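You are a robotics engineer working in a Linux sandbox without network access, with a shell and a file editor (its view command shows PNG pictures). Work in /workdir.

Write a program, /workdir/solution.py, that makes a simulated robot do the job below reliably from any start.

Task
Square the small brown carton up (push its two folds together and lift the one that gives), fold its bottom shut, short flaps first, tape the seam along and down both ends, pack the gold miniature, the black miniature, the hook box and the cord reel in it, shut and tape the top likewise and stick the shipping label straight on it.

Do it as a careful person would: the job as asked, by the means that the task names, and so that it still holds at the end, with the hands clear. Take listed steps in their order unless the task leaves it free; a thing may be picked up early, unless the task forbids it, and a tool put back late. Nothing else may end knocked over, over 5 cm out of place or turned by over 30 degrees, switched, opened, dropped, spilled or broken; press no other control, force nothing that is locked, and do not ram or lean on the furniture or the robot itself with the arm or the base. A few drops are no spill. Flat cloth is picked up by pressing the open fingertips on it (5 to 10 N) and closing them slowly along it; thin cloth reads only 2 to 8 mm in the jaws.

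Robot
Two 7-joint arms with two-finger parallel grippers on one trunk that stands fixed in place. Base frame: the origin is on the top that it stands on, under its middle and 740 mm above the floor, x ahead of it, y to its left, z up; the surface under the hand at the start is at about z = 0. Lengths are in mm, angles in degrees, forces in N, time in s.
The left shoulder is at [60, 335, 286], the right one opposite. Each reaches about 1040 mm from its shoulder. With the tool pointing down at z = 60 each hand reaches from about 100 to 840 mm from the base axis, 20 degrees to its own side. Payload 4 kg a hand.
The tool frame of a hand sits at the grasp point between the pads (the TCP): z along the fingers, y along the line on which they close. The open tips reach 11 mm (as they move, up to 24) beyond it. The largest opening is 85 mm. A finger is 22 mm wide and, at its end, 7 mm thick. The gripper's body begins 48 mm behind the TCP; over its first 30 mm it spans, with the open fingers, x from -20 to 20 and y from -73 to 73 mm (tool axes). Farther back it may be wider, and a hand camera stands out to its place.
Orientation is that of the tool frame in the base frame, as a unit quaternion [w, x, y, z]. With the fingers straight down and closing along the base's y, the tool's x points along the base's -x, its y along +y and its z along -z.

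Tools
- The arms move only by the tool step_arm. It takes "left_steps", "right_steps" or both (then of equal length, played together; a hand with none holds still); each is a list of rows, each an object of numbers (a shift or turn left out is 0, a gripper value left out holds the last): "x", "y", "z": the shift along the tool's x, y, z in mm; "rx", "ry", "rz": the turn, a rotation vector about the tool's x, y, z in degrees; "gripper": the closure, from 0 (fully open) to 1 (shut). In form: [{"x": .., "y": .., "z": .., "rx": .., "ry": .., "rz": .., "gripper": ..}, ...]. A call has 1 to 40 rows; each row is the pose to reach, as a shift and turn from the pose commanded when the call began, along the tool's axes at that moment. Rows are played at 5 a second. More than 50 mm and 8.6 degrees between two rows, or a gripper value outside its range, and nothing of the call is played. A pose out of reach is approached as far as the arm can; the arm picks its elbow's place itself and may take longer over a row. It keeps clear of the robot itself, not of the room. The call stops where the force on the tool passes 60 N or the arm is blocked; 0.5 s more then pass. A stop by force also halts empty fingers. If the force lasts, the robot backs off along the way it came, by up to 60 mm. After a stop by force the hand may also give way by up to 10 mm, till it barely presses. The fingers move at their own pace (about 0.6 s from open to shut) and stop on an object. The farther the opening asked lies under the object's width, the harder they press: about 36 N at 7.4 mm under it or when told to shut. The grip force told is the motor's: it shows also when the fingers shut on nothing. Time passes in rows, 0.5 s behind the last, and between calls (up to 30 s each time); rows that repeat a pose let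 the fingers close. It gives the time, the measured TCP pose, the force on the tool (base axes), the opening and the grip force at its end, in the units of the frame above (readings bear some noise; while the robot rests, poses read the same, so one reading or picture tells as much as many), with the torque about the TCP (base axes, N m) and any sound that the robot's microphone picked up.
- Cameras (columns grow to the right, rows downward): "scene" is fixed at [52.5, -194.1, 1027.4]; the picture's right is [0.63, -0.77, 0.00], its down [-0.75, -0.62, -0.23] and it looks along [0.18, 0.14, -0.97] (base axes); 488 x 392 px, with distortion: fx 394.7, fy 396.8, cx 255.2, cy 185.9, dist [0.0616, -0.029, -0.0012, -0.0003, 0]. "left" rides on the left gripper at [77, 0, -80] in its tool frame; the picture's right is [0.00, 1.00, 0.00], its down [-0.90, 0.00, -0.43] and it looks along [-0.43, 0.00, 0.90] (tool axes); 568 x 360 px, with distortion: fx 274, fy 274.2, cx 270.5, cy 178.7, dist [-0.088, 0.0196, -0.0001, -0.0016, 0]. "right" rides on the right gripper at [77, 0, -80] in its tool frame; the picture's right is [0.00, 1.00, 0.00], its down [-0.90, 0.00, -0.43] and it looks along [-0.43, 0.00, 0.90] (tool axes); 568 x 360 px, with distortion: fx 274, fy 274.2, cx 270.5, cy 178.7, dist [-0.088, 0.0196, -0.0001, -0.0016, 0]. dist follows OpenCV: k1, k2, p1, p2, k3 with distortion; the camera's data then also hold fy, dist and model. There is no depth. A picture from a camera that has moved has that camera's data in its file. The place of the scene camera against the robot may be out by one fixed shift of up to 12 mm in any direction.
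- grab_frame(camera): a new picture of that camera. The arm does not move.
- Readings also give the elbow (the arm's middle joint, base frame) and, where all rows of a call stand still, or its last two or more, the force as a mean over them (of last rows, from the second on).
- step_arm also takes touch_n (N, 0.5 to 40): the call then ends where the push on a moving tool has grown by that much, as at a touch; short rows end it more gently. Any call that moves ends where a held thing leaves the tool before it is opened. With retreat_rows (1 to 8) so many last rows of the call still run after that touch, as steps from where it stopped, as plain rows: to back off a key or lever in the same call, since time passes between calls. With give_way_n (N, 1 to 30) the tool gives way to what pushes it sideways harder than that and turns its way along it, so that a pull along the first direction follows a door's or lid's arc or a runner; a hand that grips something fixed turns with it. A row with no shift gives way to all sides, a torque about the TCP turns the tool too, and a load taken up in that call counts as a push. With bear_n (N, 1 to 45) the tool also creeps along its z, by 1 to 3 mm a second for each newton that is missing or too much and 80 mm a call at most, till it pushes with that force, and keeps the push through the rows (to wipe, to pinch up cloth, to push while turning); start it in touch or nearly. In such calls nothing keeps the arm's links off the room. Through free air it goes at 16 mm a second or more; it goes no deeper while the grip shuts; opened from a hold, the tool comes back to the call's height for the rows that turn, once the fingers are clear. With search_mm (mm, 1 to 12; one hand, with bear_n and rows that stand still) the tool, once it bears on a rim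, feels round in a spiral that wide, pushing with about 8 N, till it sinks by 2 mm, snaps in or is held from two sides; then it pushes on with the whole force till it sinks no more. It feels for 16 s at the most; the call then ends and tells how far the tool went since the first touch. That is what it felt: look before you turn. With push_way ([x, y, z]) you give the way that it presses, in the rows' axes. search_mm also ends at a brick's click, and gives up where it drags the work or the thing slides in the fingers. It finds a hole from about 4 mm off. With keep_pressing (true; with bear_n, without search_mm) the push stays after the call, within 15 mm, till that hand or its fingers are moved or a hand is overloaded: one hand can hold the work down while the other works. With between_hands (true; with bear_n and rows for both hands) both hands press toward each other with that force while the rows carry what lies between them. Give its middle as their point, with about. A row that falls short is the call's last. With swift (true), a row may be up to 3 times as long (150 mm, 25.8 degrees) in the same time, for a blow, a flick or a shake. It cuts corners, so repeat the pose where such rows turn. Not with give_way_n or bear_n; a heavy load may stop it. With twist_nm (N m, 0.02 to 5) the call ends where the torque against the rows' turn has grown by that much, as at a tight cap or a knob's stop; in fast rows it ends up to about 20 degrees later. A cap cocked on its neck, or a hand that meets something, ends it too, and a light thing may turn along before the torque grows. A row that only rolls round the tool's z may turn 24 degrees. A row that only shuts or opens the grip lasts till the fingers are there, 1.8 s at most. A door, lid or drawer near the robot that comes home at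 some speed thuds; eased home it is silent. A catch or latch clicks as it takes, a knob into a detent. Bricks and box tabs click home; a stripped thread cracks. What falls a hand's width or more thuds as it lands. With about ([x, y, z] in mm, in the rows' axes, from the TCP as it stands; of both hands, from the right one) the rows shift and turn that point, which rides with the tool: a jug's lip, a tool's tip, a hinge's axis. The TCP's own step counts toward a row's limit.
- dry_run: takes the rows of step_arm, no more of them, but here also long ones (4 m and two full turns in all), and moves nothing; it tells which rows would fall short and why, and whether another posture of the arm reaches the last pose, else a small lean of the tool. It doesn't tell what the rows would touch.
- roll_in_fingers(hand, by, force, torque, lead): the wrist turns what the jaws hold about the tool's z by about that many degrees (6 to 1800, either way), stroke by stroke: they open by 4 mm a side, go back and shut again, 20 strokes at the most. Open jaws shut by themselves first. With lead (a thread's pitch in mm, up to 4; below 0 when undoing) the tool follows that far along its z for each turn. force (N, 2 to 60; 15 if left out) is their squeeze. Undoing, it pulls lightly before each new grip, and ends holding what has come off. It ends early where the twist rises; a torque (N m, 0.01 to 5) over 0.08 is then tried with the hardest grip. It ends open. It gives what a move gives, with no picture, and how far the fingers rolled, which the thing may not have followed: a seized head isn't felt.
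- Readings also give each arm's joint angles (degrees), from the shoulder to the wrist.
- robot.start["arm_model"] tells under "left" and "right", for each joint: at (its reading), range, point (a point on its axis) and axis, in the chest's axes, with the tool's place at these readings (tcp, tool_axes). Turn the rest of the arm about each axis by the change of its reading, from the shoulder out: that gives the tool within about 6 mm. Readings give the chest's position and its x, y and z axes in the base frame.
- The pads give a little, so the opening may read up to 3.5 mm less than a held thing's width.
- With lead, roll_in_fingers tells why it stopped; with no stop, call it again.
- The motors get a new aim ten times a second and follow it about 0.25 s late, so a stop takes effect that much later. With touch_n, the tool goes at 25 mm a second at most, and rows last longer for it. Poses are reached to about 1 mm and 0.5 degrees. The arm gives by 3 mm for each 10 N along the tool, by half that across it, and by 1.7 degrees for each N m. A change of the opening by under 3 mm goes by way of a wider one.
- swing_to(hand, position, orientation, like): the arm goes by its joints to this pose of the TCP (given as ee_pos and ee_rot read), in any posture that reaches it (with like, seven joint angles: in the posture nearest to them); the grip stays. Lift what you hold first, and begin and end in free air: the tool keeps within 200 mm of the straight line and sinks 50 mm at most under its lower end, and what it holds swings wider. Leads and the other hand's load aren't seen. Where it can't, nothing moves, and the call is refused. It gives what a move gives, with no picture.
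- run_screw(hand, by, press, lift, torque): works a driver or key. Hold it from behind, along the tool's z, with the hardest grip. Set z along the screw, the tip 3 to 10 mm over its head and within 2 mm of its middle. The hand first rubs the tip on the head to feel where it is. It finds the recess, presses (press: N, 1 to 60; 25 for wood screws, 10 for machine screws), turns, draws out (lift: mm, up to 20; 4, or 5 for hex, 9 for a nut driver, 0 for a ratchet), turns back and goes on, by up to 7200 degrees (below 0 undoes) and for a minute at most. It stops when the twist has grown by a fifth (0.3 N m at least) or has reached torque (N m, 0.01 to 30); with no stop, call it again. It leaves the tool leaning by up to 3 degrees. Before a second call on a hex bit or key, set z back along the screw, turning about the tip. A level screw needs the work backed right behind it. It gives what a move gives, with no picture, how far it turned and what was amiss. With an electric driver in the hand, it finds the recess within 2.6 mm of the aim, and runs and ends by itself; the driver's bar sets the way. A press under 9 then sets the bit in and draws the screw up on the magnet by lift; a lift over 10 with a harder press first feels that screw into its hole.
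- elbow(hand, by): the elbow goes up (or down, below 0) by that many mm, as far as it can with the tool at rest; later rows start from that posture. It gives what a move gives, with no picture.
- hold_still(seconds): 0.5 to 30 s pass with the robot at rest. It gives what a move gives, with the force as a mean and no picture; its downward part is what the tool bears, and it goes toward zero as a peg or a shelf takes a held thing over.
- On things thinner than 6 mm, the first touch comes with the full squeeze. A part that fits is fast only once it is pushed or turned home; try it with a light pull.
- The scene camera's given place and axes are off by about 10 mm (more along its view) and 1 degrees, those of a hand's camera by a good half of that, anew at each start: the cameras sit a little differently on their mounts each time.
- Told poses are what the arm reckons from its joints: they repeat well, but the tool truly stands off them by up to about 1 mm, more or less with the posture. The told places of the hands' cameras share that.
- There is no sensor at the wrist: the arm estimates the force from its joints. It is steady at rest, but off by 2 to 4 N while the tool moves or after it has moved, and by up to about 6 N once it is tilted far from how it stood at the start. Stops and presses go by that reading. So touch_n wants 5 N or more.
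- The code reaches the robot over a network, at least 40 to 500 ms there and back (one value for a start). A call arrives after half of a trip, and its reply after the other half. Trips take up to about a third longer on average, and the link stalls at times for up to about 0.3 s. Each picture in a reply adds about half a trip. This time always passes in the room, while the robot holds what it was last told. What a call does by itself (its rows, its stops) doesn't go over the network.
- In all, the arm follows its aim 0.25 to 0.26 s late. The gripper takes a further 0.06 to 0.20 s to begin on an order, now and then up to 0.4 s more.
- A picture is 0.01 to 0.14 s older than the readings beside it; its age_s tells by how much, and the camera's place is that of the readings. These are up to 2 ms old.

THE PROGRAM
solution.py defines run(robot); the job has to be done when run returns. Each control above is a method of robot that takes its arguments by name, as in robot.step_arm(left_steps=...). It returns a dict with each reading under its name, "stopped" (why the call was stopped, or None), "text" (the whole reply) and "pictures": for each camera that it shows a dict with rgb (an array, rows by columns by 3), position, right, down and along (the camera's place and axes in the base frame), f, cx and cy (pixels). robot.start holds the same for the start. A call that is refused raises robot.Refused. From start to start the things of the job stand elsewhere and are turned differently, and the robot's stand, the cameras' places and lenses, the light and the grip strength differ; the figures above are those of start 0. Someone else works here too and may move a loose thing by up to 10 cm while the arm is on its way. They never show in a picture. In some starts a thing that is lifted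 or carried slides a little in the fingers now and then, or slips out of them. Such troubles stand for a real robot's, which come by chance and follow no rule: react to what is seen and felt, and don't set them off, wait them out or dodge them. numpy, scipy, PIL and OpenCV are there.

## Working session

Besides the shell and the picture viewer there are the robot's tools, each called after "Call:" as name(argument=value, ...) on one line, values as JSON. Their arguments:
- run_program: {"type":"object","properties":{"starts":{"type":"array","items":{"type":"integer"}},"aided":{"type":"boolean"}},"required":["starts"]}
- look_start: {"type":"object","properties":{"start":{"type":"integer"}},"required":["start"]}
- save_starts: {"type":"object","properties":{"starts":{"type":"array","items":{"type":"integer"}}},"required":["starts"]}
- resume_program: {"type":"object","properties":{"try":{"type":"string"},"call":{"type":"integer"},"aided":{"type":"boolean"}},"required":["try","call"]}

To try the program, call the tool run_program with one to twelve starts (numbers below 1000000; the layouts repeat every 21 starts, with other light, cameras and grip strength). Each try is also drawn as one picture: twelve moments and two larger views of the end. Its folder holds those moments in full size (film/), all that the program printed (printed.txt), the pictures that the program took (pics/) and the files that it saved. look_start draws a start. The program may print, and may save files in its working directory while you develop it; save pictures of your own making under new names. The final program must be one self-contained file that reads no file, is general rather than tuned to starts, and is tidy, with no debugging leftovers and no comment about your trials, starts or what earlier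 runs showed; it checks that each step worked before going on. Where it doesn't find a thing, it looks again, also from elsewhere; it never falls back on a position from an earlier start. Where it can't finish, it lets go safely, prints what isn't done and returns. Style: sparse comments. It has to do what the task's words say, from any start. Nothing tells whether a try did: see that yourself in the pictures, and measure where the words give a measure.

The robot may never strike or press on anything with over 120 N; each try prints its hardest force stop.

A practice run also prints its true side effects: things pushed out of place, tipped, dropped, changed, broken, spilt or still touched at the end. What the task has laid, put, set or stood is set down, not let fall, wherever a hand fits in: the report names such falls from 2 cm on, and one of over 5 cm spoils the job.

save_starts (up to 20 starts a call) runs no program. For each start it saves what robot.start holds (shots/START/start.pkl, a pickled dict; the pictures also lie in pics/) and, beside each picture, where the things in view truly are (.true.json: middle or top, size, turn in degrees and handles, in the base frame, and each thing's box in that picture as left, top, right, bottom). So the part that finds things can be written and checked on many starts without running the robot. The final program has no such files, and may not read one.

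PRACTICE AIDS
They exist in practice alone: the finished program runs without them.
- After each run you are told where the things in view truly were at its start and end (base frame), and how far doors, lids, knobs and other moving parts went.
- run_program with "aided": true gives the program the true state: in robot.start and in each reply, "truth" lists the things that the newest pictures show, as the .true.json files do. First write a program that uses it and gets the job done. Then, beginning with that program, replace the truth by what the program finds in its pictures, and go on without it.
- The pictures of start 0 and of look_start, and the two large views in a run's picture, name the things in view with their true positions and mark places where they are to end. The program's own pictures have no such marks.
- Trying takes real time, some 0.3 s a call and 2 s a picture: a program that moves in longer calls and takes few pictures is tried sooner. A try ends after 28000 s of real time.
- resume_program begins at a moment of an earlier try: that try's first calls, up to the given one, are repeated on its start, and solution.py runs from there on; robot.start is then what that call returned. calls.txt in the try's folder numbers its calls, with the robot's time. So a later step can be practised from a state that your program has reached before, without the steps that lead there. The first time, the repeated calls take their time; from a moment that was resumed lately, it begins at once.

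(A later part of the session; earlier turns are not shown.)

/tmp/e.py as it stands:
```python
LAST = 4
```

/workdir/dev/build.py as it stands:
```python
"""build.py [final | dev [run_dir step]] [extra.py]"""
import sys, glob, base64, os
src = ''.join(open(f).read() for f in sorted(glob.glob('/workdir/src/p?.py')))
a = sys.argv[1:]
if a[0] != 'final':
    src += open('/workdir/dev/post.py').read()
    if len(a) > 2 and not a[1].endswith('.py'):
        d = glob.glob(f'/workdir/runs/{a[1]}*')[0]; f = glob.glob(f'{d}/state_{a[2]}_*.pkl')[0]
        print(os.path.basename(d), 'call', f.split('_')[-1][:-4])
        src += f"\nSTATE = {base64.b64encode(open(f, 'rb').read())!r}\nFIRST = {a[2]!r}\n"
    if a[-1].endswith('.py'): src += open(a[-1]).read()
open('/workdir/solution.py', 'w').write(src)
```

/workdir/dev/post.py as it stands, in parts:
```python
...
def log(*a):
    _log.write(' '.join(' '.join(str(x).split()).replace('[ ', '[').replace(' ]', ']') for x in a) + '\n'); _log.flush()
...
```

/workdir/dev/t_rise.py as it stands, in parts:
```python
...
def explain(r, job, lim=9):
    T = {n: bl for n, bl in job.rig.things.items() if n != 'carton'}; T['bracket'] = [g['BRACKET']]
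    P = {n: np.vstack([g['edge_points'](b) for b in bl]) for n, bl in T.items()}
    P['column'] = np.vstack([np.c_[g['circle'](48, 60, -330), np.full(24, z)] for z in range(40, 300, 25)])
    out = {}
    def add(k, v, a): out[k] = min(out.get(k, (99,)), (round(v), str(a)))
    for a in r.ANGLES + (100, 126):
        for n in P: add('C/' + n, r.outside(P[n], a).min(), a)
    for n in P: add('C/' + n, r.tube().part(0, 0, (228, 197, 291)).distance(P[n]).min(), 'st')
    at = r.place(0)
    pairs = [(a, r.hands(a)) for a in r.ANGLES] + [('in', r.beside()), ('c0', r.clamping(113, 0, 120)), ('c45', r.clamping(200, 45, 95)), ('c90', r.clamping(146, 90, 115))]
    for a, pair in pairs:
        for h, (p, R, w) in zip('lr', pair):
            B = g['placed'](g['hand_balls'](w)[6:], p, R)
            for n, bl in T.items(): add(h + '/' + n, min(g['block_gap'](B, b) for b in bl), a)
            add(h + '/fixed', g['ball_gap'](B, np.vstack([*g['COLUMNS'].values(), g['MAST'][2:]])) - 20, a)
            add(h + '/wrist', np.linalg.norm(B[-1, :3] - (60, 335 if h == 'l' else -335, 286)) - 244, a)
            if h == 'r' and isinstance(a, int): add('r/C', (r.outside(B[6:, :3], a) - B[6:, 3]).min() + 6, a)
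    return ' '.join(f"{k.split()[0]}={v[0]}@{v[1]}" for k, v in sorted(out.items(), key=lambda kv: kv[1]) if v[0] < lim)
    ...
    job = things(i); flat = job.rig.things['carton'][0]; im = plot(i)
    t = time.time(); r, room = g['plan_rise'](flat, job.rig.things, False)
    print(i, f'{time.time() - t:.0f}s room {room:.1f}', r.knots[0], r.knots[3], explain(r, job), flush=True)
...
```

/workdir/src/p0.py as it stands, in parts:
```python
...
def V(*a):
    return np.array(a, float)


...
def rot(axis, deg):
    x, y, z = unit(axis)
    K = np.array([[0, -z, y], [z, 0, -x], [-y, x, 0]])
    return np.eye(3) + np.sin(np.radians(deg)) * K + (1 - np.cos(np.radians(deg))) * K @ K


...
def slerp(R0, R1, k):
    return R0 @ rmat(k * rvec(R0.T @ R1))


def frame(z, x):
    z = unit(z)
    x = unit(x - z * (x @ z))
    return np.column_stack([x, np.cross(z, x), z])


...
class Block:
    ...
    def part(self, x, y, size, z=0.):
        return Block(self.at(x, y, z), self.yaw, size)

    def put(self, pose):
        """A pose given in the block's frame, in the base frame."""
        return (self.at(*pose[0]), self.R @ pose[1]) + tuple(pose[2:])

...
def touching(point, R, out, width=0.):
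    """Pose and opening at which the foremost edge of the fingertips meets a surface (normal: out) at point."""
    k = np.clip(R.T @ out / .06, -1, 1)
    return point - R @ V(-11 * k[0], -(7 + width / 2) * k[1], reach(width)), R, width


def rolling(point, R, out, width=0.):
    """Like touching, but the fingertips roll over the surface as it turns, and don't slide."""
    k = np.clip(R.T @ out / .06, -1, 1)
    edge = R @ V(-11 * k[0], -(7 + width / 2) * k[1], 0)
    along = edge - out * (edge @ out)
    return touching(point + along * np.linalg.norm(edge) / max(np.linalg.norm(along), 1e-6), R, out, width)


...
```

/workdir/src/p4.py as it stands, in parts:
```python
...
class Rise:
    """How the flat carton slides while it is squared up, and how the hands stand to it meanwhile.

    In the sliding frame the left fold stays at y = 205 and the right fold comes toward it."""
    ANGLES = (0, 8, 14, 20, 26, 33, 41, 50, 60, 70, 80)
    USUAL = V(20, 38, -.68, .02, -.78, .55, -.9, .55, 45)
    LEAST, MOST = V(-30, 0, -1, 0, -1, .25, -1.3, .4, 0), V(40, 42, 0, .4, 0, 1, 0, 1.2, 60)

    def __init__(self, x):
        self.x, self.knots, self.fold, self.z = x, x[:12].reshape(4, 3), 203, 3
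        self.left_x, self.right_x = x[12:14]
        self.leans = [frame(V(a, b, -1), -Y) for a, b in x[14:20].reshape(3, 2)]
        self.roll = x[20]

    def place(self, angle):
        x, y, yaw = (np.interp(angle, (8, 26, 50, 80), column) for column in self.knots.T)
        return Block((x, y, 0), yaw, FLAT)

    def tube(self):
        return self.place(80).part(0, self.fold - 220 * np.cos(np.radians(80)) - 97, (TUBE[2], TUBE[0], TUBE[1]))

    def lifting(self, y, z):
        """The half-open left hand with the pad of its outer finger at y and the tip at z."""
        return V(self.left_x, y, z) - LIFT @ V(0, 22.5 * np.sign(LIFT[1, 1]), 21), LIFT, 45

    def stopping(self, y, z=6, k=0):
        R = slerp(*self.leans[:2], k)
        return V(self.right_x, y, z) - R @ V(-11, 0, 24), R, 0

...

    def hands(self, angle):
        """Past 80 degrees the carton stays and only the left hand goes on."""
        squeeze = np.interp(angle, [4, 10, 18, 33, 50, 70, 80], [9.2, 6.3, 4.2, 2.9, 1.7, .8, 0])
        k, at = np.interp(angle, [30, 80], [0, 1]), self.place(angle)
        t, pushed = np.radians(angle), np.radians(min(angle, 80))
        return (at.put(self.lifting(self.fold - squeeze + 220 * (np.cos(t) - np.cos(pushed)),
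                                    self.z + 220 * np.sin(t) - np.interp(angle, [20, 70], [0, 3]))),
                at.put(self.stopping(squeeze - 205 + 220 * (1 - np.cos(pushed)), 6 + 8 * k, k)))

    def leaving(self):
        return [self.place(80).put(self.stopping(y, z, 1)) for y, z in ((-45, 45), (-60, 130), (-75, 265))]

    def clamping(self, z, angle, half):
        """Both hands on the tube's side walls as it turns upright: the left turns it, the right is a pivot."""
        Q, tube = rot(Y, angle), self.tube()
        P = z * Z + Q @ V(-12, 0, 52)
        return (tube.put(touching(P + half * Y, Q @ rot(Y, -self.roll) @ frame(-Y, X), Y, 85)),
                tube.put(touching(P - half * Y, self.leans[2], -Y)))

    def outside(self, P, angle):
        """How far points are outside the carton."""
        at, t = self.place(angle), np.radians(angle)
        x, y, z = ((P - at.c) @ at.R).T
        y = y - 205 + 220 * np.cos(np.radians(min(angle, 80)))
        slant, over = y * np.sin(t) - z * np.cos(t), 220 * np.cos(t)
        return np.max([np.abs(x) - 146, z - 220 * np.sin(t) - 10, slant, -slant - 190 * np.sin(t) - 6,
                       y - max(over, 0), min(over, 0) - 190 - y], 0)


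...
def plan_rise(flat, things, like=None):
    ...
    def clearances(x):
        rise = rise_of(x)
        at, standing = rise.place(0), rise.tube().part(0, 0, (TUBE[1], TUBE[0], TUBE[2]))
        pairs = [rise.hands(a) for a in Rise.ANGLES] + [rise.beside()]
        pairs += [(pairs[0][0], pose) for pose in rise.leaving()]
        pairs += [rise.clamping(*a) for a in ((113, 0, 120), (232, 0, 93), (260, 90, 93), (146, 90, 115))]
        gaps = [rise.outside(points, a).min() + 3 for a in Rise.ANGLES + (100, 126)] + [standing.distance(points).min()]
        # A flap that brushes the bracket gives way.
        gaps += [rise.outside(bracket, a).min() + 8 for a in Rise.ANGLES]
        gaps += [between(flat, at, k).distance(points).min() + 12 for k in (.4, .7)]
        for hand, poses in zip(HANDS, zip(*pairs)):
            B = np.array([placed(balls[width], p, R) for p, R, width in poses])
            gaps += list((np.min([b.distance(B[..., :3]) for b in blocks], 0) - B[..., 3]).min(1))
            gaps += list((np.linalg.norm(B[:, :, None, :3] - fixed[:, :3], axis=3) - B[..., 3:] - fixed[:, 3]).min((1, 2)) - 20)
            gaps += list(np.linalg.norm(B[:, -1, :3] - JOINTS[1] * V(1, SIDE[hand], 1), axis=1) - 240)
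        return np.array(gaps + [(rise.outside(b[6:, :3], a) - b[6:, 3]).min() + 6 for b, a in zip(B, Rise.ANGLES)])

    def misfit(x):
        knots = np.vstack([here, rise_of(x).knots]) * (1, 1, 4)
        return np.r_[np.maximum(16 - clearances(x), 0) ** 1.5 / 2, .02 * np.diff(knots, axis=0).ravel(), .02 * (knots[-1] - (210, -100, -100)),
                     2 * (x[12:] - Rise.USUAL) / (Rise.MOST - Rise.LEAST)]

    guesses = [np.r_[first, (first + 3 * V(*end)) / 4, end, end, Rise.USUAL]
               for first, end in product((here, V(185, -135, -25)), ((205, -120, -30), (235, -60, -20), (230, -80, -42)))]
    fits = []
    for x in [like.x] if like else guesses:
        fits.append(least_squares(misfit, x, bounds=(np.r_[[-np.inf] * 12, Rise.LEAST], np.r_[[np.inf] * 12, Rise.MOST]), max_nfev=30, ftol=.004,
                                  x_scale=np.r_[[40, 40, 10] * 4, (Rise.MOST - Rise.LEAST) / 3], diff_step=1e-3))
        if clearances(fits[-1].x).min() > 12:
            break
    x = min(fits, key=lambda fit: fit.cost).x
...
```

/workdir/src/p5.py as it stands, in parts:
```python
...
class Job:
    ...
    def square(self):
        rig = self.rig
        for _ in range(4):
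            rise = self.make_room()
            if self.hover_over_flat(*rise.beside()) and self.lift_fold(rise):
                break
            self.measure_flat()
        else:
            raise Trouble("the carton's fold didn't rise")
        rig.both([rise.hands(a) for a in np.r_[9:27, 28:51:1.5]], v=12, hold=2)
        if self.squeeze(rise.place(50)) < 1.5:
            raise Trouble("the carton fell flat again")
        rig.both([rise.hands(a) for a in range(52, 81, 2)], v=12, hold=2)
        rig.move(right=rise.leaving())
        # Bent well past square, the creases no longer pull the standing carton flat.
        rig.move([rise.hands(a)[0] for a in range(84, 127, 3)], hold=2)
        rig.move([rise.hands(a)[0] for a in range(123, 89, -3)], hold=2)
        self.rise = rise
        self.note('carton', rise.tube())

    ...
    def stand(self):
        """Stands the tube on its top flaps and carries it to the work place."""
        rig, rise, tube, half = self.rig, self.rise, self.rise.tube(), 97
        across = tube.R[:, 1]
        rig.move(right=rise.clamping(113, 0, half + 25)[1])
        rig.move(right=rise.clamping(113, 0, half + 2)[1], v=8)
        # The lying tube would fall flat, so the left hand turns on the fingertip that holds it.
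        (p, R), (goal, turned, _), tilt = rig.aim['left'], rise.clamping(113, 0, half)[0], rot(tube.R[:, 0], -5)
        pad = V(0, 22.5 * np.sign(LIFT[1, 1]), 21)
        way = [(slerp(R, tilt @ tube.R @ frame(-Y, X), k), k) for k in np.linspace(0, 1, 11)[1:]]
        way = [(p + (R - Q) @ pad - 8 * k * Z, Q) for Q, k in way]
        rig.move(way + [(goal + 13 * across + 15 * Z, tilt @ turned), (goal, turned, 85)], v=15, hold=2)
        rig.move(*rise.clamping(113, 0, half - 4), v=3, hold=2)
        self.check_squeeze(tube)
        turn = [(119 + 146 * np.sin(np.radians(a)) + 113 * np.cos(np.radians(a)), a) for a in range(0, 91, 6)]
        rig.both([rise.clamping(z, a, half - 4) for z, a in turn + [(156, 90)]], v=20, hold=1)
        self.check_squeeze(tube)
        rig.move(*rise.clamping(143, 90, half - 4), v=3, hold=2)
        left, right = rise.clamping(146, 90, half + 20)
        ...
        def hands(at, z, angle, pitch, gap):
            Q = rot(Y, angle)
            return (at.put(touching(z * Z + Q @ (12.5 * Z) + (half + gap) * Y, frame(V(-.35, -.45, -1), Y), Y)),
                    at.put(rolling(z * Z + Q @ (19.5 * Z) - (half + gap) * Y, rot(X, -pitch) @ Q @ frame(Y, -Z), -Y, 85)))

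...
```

Call:
resume_program(try="045_start12", call=27, aided=true)

```text
start 12: the program ran to its end; ended at 155 s after 36 calls; force stops 0; side effects: none; picture: runs/048_start12/film.png
truly, at the start (base frame, mm): gold miniature middle [250.0, 284.0, 51.0], turned 51.0 degrees; small brown carton inside top [70.0, -71.0, 99.0], turned -90.0 degrees; black miniature middle [300.0, 243.0, 51.0], turned 51.0 degrees; hook box middle [415.0, 150.0, 24.0], turned 51.0 degrees; cord reel middle [354.0, 200.0, 30.0], turned 51.0 degrees; shipping label middle [339.0, -346.0, 75.0], turned -90.0 degrees; carton leaflet middle [540.0, -166.0, 133.0], turned -90.0 degrees; order board middle [335.0, 215.0, 6.0], turned 51.0 degrees; label feeder middle [365.0, -346.0, 38.0], turned -90.0 degrees; small brown carton left top flap middle [210.0, -56.0, 9.0], turned to 0.0 degrees (shut 90.0, open 0.0); small brown carton front top flap middle [214.0, -71.0, 2.0], turned to 0.0 degrees (shut 90.0, open 0.0); blue team shirt middle [654.0, 220.0, 31.0], its own corners (two of the hem, then the upper outer ends) [[686.0, 232.0, 9.0], [660.0, 238.0, 1.0], [596.0, 307.0, 1.0], [681.0, 121.0, 2.0]], the middle of its top edge [610.0, 204.0, 2.0], 21% lying open; small brown carton back top flap middle [214.0, -261.0, 12.0], turned to 0.0 degrees (shut 90.0, open 0.0)
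truly, at the end (base frame, mm): small brown carton middle [288.0, 79.0, 23.0], turned -113.0 degrees; gold miniature middle [250.0, 284.0, 51.0], turned 51.0 degrees; small brown carton inside top [239.0, 79.0, 118.0], turned -113.0 degrees; black miniature middle [301.0, 247.0, 51.0], turned 51.0 degrees; hook box middle [415.0, 150.0, 24.0], turned 51.0 degrees; shipping label middle [339.0, -346.0, 75.0], turned -90.0 degrees; small brown carton left wall middle [293.0, 91.0, 54.0], turned to 14.5 degrees (shut 90.0, open 0.0); small brown carton left bottom flap middle [205.0, 128.0, 53.0], turned to 0.7 degrees (shut 90.0, open 0.0); small brown carton back wall middle [214.0, -96.0, 38.0], turned to 165.5 degrees (shut 90.0, open 0.0); small brown carton left top flap middle [380.0, 54.0, 54.0], turned to 0.2 degrees (shut 90.0, open 0.0); small brown carton front bottom flap middle [197.0, 117.0, 23.0], turned to 0.1 degrees (shut 90.0, open 0.0); small brown carton right wall middle [209.0, -108.0, 7.0], turned to 14.5 degrees (shut 90.0, open 0.0); small brown carton back bottom flap middle [123.0, -58.0, 38.0], turned to -1.0 degrees (shut 90.0, open 0.0); small brown carton front top flap middle [379.0, 40.0, 24.0], turned to 0.5 degrees (shut 90.0, open 0.0); small brown carton back top flap middle [305.0, -135.0, 38.0], turned to 0.0 degrees (shut 90.0, open 0.0); small brown carton right bottom flap middle [121.0, -71.0, 8.0], turned to 0.8 degrees (shut 90.0, open 0.0)
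truly, parts that move: small brown carton left top flap turns from 90 (shut) to 0 (open) degrees: 0 at the start, 0 to 0.2 on the way, 0.2 at the end; small brown carton front top flap turns from 90 (shut) to 0 (open) degrees: 0 at the start, 0 to 0.5 on the way, 0.5 at the end; small brown carton back top flap turns from 90 (shut) to 0 (open) degrees: 0 at the start, 0 to 0 on the way, 0 at the end; small brown carton back wall turns from 90 (shut) to 0 (open) degrees: 178 at the start, 95.9 to 178 on the way, 165.5 at the end; small brown carton left wall turns from 90 (shut) to 0 (open) degrees: 2 at the start, 2 to 84.1 on the way, 14.5 at the end; small brown carton back bottom flap turns from 90 (shut) to 0 (open) degrees: 0 at the start, -1 to 0 on the way, -1 at the end; small brown carton left bottom flap turns from 90 (shut) to 0 (open) degrees: 0 at the start, 0 to 0.7 on the way, 0.7 at the end; small brown carton front bottom flap turns from 90 (shut) to 0 (open) degrees: 0 at the start, 0 to 0.1 on the way, 0.1 at the end
TROUBLE stand it up the carton isn't between the hands
```

```bash
cd /workdir; cat > dev/lg.sh <<'E'
#!/bin/bash
# lg.sh [run prefix] [from pattern] : compact log without travel lines
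d=$(ls -d /workdir/runs/${1}* | tail -1); echo $d
awk -v p="${2:-.}" '$0 ~ p {on=1} on' $d/log.txt | grep -v " travel \| picture \|   note\|^note" | sed -E 's/^([0-9]+) [0-9]+s /\1 /; s/ d \[-?0\.[0-9]? -?0\.[0-9]? -?0\.[0-9]?\]//; s/\. / /g; s/\.\]/]/g; s/ w (0\.0|85\.[0-9])//' | cut -c1-${3:-130}
E
chmod +x dev/lg.sh; dev/lg.sh
```

```text
/workdir/runs/048_start12
T W=2 black miniature[300,243,51]/51/0 body[115,-71,2]/-90/0 carton leaflet[540,-166,133]/-90/0 cord reel[354,200,30]/51/0 gold mi
== 1 square the carton up
= plan_rise [153.3 -151.2 -10.3] [200.8 -116.1 -25.1] 14.8
32 hover_over_flat:1100 l [150 -146 141] F [1 -1 2]
T W=2 body[115,-71,2]/-90/0 in[70,-71,99]/-90
T W=2 in[70,-71,99]/-90 red tape gun[130,-481,29]/5/0
T W=2 in[70,-71,99]/-90
= find_flat [113.9 -168.2 0] 0.3 [293 406 12] q [0.57]
35 slide:1113 l [150 -146 35] F [0 -1 1]
36 slide:1114 l [150 -148 23] d [0.2 -1.7 6.3] F [0 1 13] w 86.1
37 slide:1116 l [191 -138 121] F [0 -1 -1]
T W=2 in[120,-54,99]/-98
= find_flat [150.6 -154.8 0] -7.4 [293 406 12] q [0.89]
= plan_rise [150.6 -154.8 -7.4] [200.8 -116.2 -25.1] 14.8
44 hover_over_flat:1100 l [197 40 159] F [0 -2 1] w 45.2
44 hover_over_flat:1100 r [172 -384 156] F [0 3 -1]
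T W=2 body[164,-60,2]/-98/0 in[120,-54,99]/-98
= find_flat [151.1 -152.5 0] -7.2 [293 406 12] q [0.42]
47 lift_fold:1135 l [196 40 50] F [0 0 1] w 45.2
47 lift_fold:1135 r [172 -384 46] F [1 2 -1]
48 lift_fold:1136 l [196 40 38] F [-1 0 2] w 45.2
48 lift_fold:1136 r [172 -384 26] F [1 2 -1]
49 lift_fold:1138 TOUCH l [197 40 29] F [-1 -1 3] w 45.2
50 lift_fold:1142 l [196 41 30] F [-1 -1 1] w 45.2
50 lift_fold:1142 r [172 -376 26] F [0 1 0]
51 lift_fold:1143 TOUCH l [193 27 30] F [-1 1 1] w 45.5
T W=2 body[163,-63,2]/-98/0 in[119,-57,99]/-98
52 lift_fold:1146 l [192 27 29] d [-1.1 9.5 -0.5] F [2 18 7] w 49.7
52 lift_fold:1146 r [174 -375 26] d [0.6 -7.8 -0.1] F [-1 -19 -1]
T W=2 body[163,-60,2]/-97/0 in[118,-55,99]/-97
53 lift_fold:1147 l [192 29 58] d [-1.6 9.1 -2.4] F [0 15 -2] w 49.1
53 lift_fold:1147 r [174 -373 26] d [0.3 -6.4 -0.5] F [-1 -14 -1]
T W=6 body[163,-58,18]/-97/6 in[114,-62,113]/-97
54 square:1162 l [289 30 199] d [2 2.4 1.6] F [2 7 4] w 47.3
54 square:1162 r [184 -282 27] d [-0.7 -3 -0.6] F [-2 -6 0]
T W=53 body[251,-9,87]/-114/50 in[180,-59,149]/-114
55 square:1165 l [300 46 246] d [1.7 1.8 3] F [0 1 7] w 46.3
55 square:1165 r [225 -178 27] d [-1.1 -2.9 -0.7] F [-3 -4 -2]
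T W=84 body[282,51,111]/-116/79 in[200,-15,129]/-116
56 square:1166 r [203 -223 278] d [-1 -1.1 -0.7] F [1 2 0]
T W=14 black miniature[301,247,51]/51/0 body[288,79,23]/-113/11 in[239,79,118]/-113
57 square:1168 l [226 -107 206] d [-1.1 0.6 1] F [-2 -1 1] w 45.5
T W=14 body[288,79,23]/-113/11 in[239,79,118]/-113
58 square:1169 l [282 10 246] F [0 0 0] w 45.5
== 2 stand it up
59 stand:1181 r [168 -185 178] d [-1.3 -0.9 -0.8] F [1 2 0]
60 stand:1182 r [178 -164 178] F [0 1 -1]
61 stand:1188 l [264 47 164] F [0 0 2]
62 stand:1189 l [263 43 165] F [0 0 3]
62 stand:1189 r [181 -159 177] d [-0.4 -1 -1] F [0 2 0]
TROUBLE the carton isn't between the hands
```

```bash
cd /workdir; python3 - <<'E'
s=open('src/p4.py').read()
s=s.replace("ANGLES = (0, 8, 14, 20, 26, 33, 41, 50, 60, 70, 80)","ANGLES = (0, 8, 14, 20, 26, 33, 41, 50, 62, 76, 90)")
s=s.replace("-.9, .55, 45)","-.9, .55, 18)").replace("0, 1.2, 60)","0, 1.2, 25)").replace("self.roll = x[20]","self.pitch = x[20]")
s=s.replace("(8, 26, 50, 80), column","(8, 26, 50, 90), column")
s=s.replace("self.place(80).part(0, self.fold - 220 * np.cos(np.radians(80)) - 97, (","self.place(90).part(0, self.fold - 97, (")
a=s.index("    def hands(self, angle):"); b=s.index("    def outside")
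s=s[:a]+'''    def hands(self, angle):
        """From 90 degrees on the left hand goes on alone; its inner finger then presses the carton on to the bench."""
        squeeze = np.interp(angle, [4, 10, 18, 33, 50, 70, 90], [9.2, 6.3, 4.2, 2.9, 1.7, 1, 0])
        k, at = np.interp(angle, [30, 90], [0, 1]), self.place(angle)
        t, pushed = np.radians(angle), np.radians(min(angle, 90))
        return (at.put(self.lifting(self.fold - squeeze + 220 * (np.cos(t) - np.cos(pushed)),
                                    self.z + 220 * np.sin(t) - np.interp(angle, [20, 70, 90], [0, 3, 11]))),
                at.put(self.stopping(squeeze - 205 + 220 * (1 - np.cos(pushed)), 6 + 8 * k, k)))

    def leaving(self):
        return [self.place(90).put(self.stopping(y, z, 1)) for y, z in ((-7, 45), (-22, 130), (-37, 265))]

    def clamping(self, z, angle, half):
        """Both hands on the tube's side walls as it turns upright: the left turns it, the right is a pivot."""
        Q, tube = rot(Y, angle), self.tube()
        P = z * Z + Q @ V(-28, 0, 52)
        return (tube.put(rolling(P + half * Y, Q @ rot(Z, self.pitch * angle / 90) @ frame(-Y, X), Y, 85)),
                tube.put(touching(P - half * Y, self.leans[2], -Y)))

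'''+s[b:]
s=s.replace("np.radians(min(angle, 80))","np.radians(min(angle, 90))").replace("Rise.ANGLES + (100, 126)","Rise.ANGLES + (108, 126)")
s=s.replace("(first + 3 * V(*end)) / 4, end, end, Rise.USUAL]","(first + 3 * V(*end)) / 4, end, end - V(19, 33, 0), Rise.USUAL]").replace("(knots[-1] - (210, -100, -100))","(knots[-1] - (190, -135, -100))")
open('src/p4.py','w').write(s)
s=open('src/p5.py').read()
s=s.replace("range(52, 81, 2)","range(52, 91, 2)").replace("range(84, 127, 3)","range(93, 127, 3)")
s=s.replace("way = [(p + (R - Q) @ pad - 8 * k * Z, Q) for Q, k in way]","way = [(p + (R - Q) @ pad, Q) for Q in way]")
s=s.replace("way = [(slerp(R, tilt @ tube.R @ frame(-Y, X), k), k) for k in np.linspace(0, 1, 11)[1:]]\n        way = [(p + (R - Q) @ pad, Q) for Q in way]","way = [(p + (R - Q) @ pad, Q) for Q in (slerp(R, tilt @ turned, k) for k in np.linspace(0, 1, 11)[1:])]")
open('src/p5.py','w').write(s)
s=open('dev/t_rise.py').read()
s=s.replace("(100, 126)","(108, 126)").replace("('c45', r.clamping(200, 45, 95))","('c0up', r.clamping(232, 0, 93)), ('c90up', r.clamping(260, 90, 93))").replace("job.rig.things, False)","job.rig.things)")
open('dev/t_rise.py','w').write(s)
E
OMP_NUM_THREADS=1 python3 dev/t_rise.py 0 2 3 4 7 11 12 14 18; python3 dev/build.py dev 045 1 /tmp/e.py
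```

```text
0 19s room 9.5 [ 133. -157.   -7.] [ 199. -126.  -19.] C/bracket=6@108 C/feeder=8@14
2 7s room 12.9 [ 175. -122.  -18.] [ 201. -131.  -17.] C/bracket=5@33
3 15s room 5.5 [ 105. -202.   -3.] [ 180. -162.  -22.] C/bracket=4@108 l/gold=6@c0 C/feeder=7@26 C/gold=7@26 r/wrist=8@50
4 14s room 12.2 [ 145. -174.   -5.] [ 219. -159.  -14.] C/bracket=7@20
7 12s room 4.3 [ 157. -190.  -12.] [ 208. -176.  -30.] C/feeder=1@126 C/board=5@108 C/label=5@126 C/bracket=7@20
11 15s room 3.3 [ 164. -126.  -14.] [ 184. -153.  -30.] C/bracket=2@26 C/board=3@0 r/tape=3@in l/gold=4@in l/wrist=5@in l/black=7@c0 C/feeder=8@26
12 4s room 14.8 [ 146. -153.   -9.] [ 190. -141.  -24.] C/bracket=7@20
14 20s room 1.4 [ 145. -131.   -7.] [ 214. -118.  -19.] C/bracket=-3@33 C/black=-2@26 C/feeder=2@126 l/black=3@c0 l/wrist=4@in C/board=6@108 C/label=8@126 r/label=8@62
18 21s room 9.0 [ 179. -152.  -16.] [ 205. -162.  -35.] C/board=6@108 C/leaflet=6@108 C/feeder=6@26 C/black=6@26 C/gold=8@20
045_start12 call 27
```

Call:
resume_program(try="045_start12", call=27, aided=true)

```text
start 12: the program ran to its end; ended at 136 s after 29 calls; force stops 0; side effects: parcel is still touched; picture: runs/049_start12/film.png
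truly, at the start (base frame, mm): gold miniature middle [250.0, 284.0, 51.0], turned 51.0 degrees; small brown carton inside top [70.0, -71.0, 99.0], turned -90.0 degrees; black miniature middle [300.0, 243.0, 51.0], turned 51.0 degrees; hook box middle [415.0, 150.0, 24.0], turned 51.0 degrees; cord reel middle [354.0, 200.0, 30.0], turned 51.0 degrees; shipping label middle [339.0, -346.0, 75.0], turned -90.0 degrees; carton leaflet middle [540.0, -166.0, 133.0], turned -90.0 degrees; order board middle [335.0, 215.0, 6.0], turned 51.0 degrees; label feeder middle [365.0, -346.0, 38.0], turned -90.0 degrees; small brown carton left top flap middle [210.0, -56.0, 9.0], turned to 0.0 degrees (shut 90.0, open 0.0); small brown carton front top flap middle [214.0, -71.0, 2.0], turned to 0.0 degrees (shut 90.0, open 0.0); blue team shirt middle [654.0, 220.0, 31.0], its own corners (two of the hem, then the upper outer ends) [[686.0, 232.0, 9.0], [660.0, 238.0, 1.0], [596.0, 307.0, 1.0], [681.0, 121.0, 2.0]], the middle of its top edge [610.0, 204.0, 2.0], 21% lying open; small brown carton back top flap middle [214.0, -261.0, 12.0], turned to 0.0 degrees (shut 90.0, open 0.0)
truly, at the end (base frame, mm): small brown carton middle [276.0, 39.0, 114.0], turned 66.0 degrees; gold miniature middle [250.0, 284.0, 51.0], turned 51.0 degrees; small brown carton inside top [194.0, -29.0, 110.0], turned 66.0 degrees; black miniature middle [300.0, 243.0, 51.0], turned 51.0 degrees; hook box middle [415.0, 150.0, 24.0], turned 51.0 degrees; cord reel middle [354.0, 200.0, 30.0], turned 51.0 degrees; shipping label middle [339.0, -346.0, 75.0], turned -90.0 degrees; small brown carton back wall middle [192.0, -136.0, 114.0], turned to 87.7 degrees (shut 90.0, open 0.0); small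 brown carton back top flap middle [281.0, -178.0, 114.0], turned to 1.3 degrees (shut 90.0, open 0.0); small brown carton left wall middle [232.0, -53.0, 225.0], turned to 92.3 degrees (shut 90.0, open 0.0); small brown carton left top flap middle [318.0, -94.0, 225.0], turned to 0.2 degrees (shut 90.0, open 0.0); small brown carton left bottom flap middle [146.0, -12.0, 225.0], turned to 0.7 degrees (shut 90.0, open 0.0); small brown carton front top flap middle [365.0, -4.0, 113.0], turned to 0.1 degrees (shut 90.0, open 0.0); small brown carton right top flap middle [321.0, -86.0, 2.0], turned to 0.1 degrees (shut 90.0, open 0.0); small brown carton right wall middle [235.0, -45.0, 2.0], turned to 92.3 degrees (shut 90.0, open 0.0); small brown carton back bottom flap middle [102.0, -94.0, 114.0], turned to -1.1 degrees (shut 90.0, open 0.0)
truly, parts that move: small brown carton left top flap turns from 90 (shut) to 0 (open) degrees: 0 at the start, 0 to 0.2 on the way, 0.2 at the end; small brown carton front top flap turns from 90 (shut) to 0 (open) degrees: 0 at the start, 0 to 0.1 on the way, 0.1 at the end; small brown carton back top flap turns from 90 (shut) to 0 (open) degrees: 0 at the start, 0 to 1.3 on the way, 1.3 at the end; small brown carton back wall turns from 90 (shut) to 0 (open) degrees: 178 at the start, 83.1 to 178 on the way, 87.7 at the end; small brown carton left wall turns from 90 (shut) to 0 (open) degrees: 2 at the start, 2 to 96.9 on the way, 92.3 at the end; small brown carton back bottom flap turns from 90 (shut) to 0 (open) degrees: 0 at the start, -1.1 to 0 on the way, -1.1 at the end; small brown carton left bottom flap turns from 90 (shut) to 0 (open) degrees: 0 at the start, 0 to 0.7 on the way, 0.7 at the end; small brown carton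 front bottom flap turns from 90 (shut) to 0 (open) degrees: 0 at the start, 0 to 0.2 on the way, 0.2 at the end
Traceback (most recent call last):
  File "solution.py", line 1645, in run
    log('==', k, name); save(job, k); step()
                                      ~~~~^^
  File "solution.py", line 1166, in square
    rig.move(right=rise.leaving())
    ~~~~~~~~^^^^^^^^^^^^^^^^^^^^^^
  File "solution.py", line 1591, in move
    try: r = _move(rig, left, right, **k)
             ~~~~~^^^^^^^^^^^^^^^^^^^^^^^
  File "solution.py", line 655, in move
    rest = rows[max(int(stopped.split()[2]) - 1, 0):]
                    ~~~^^^^^^^^^^^^^^^^^^^^
ValueError: invalid literal for int() with base 10: 'row'
```

```bash
cd /workdir; dev/lg.sh 049 "square:"
```

```text
/workdir/runs/049_start12
54 square:1162 l [284 12 200] d [2.3 2.1 1.9] F [2 5 5] w 46.0
54 square:1162 r [173 -298 26] d [0.3 -2.2 -0.8] F [-1 -3 -2]
T W=53 body[244,-26,87]/-115/51 in[172,-75,149]/-115
55 square:1165 l [289 18 244] d [2.2 0.3 5] F [-1 -1 8] w 48.4
55 square:1165 r [229 -168 26] d [0.1 -1.2 -1.4] F [-1 -2 -3]
T W=97 body[276,39,113]/65/92 in[194,-29,110]/65
56 STOP stopped in row 3 (left hand): the held thing left the tool; the commanded pose is now the measured one
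56 square:1166 TOUCH r [222 -187 59] F [0 2 0]
T W=92 body[276,39,114]/66/92 in[194,-29,110]/66
Traceback (most recent call last): File "solution.py", line 1645, in run log('==', k, name); save(job, k); step() ~~~~^^ File "sol
```

```bash
cd /workdir && ls . src dev runs | head -150 && wc -l src/*.py dev/*.py
```

```text
.:
a.png
b.png
c.png
dev
m0.png
m1.png
pics
runs
shots
solution.py
src
start0

dev:
build.py
cam.py
data.py
j1.py
k0.py
k1.py
last.sh
lastpic.sh
lay.py
lg.sh
lib0.py
log.sh
map2.py
mk.sh
mont.py
post.py
scene.py
sim.py
sim2.py
simall.sh
t_cal.py
t_col.py
t_find.py
t_free.py
t_lay.py
t_leaf.py
t_map.py
t_mast.py
t_rise.py
t_tri.py

runs:
002_start8
003_start8
004_start8
005_start8
006_start8
007_start8
008_start8
009_start8
010_start8
011_start8
012_start8
013_start8
014_start8
015_start8
016_start8
017_start8
018_start8
019_start8
020_start8
021_start8
022_start8
023_start8
024_start8
025_start8
026_start8
027_start8
028_start8
029_start8
030_start8
031_start8
032_start8
033_start8
034_start8
035_start8
036_start8
037_start8
038_start8
039_start8
040_start8
041_start8
042_start8
043_start8
044_start0
044_start10
044_start14
044_start3
044_start5
044_start7
045_start12
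046_start12
047_start12
048_start12
049_start12

src:
p0.py
p1.py
p2.py
p3.py
p4.py
p5.py
   207 src/p0.py
   233 src/p1.py
   116 src/p2.py
   226 src/p3.py
   183 src/p4.py
   574 src/p5.py
    12 dev/build.py
    11 dev/cam.py
    33 dev/data.py
   267 dev/j1.py
     2 dev/k0.py
    17 dev/k1.py
    25 dev/lay.py
   185 dev/lib0.py
    17 dev/map2.py
    18 dev/mont.py
   109 dev/post.py
    19 dev/scene.py
   127 dev/sim.py
    46 dev/sim2.py
     9 dev/t_cal.py
    21 dev/t_col.py
    20 dev/t_find.py
    30 dev/t_free.py
     8 dev/t_lay.py
     8 dev/t_leaf.py
    24 dev/t_map.py
    14 dev/t_mast.py
    32 dev/t_rise.py
    19 dev/t_tri.py
  2612 total
```

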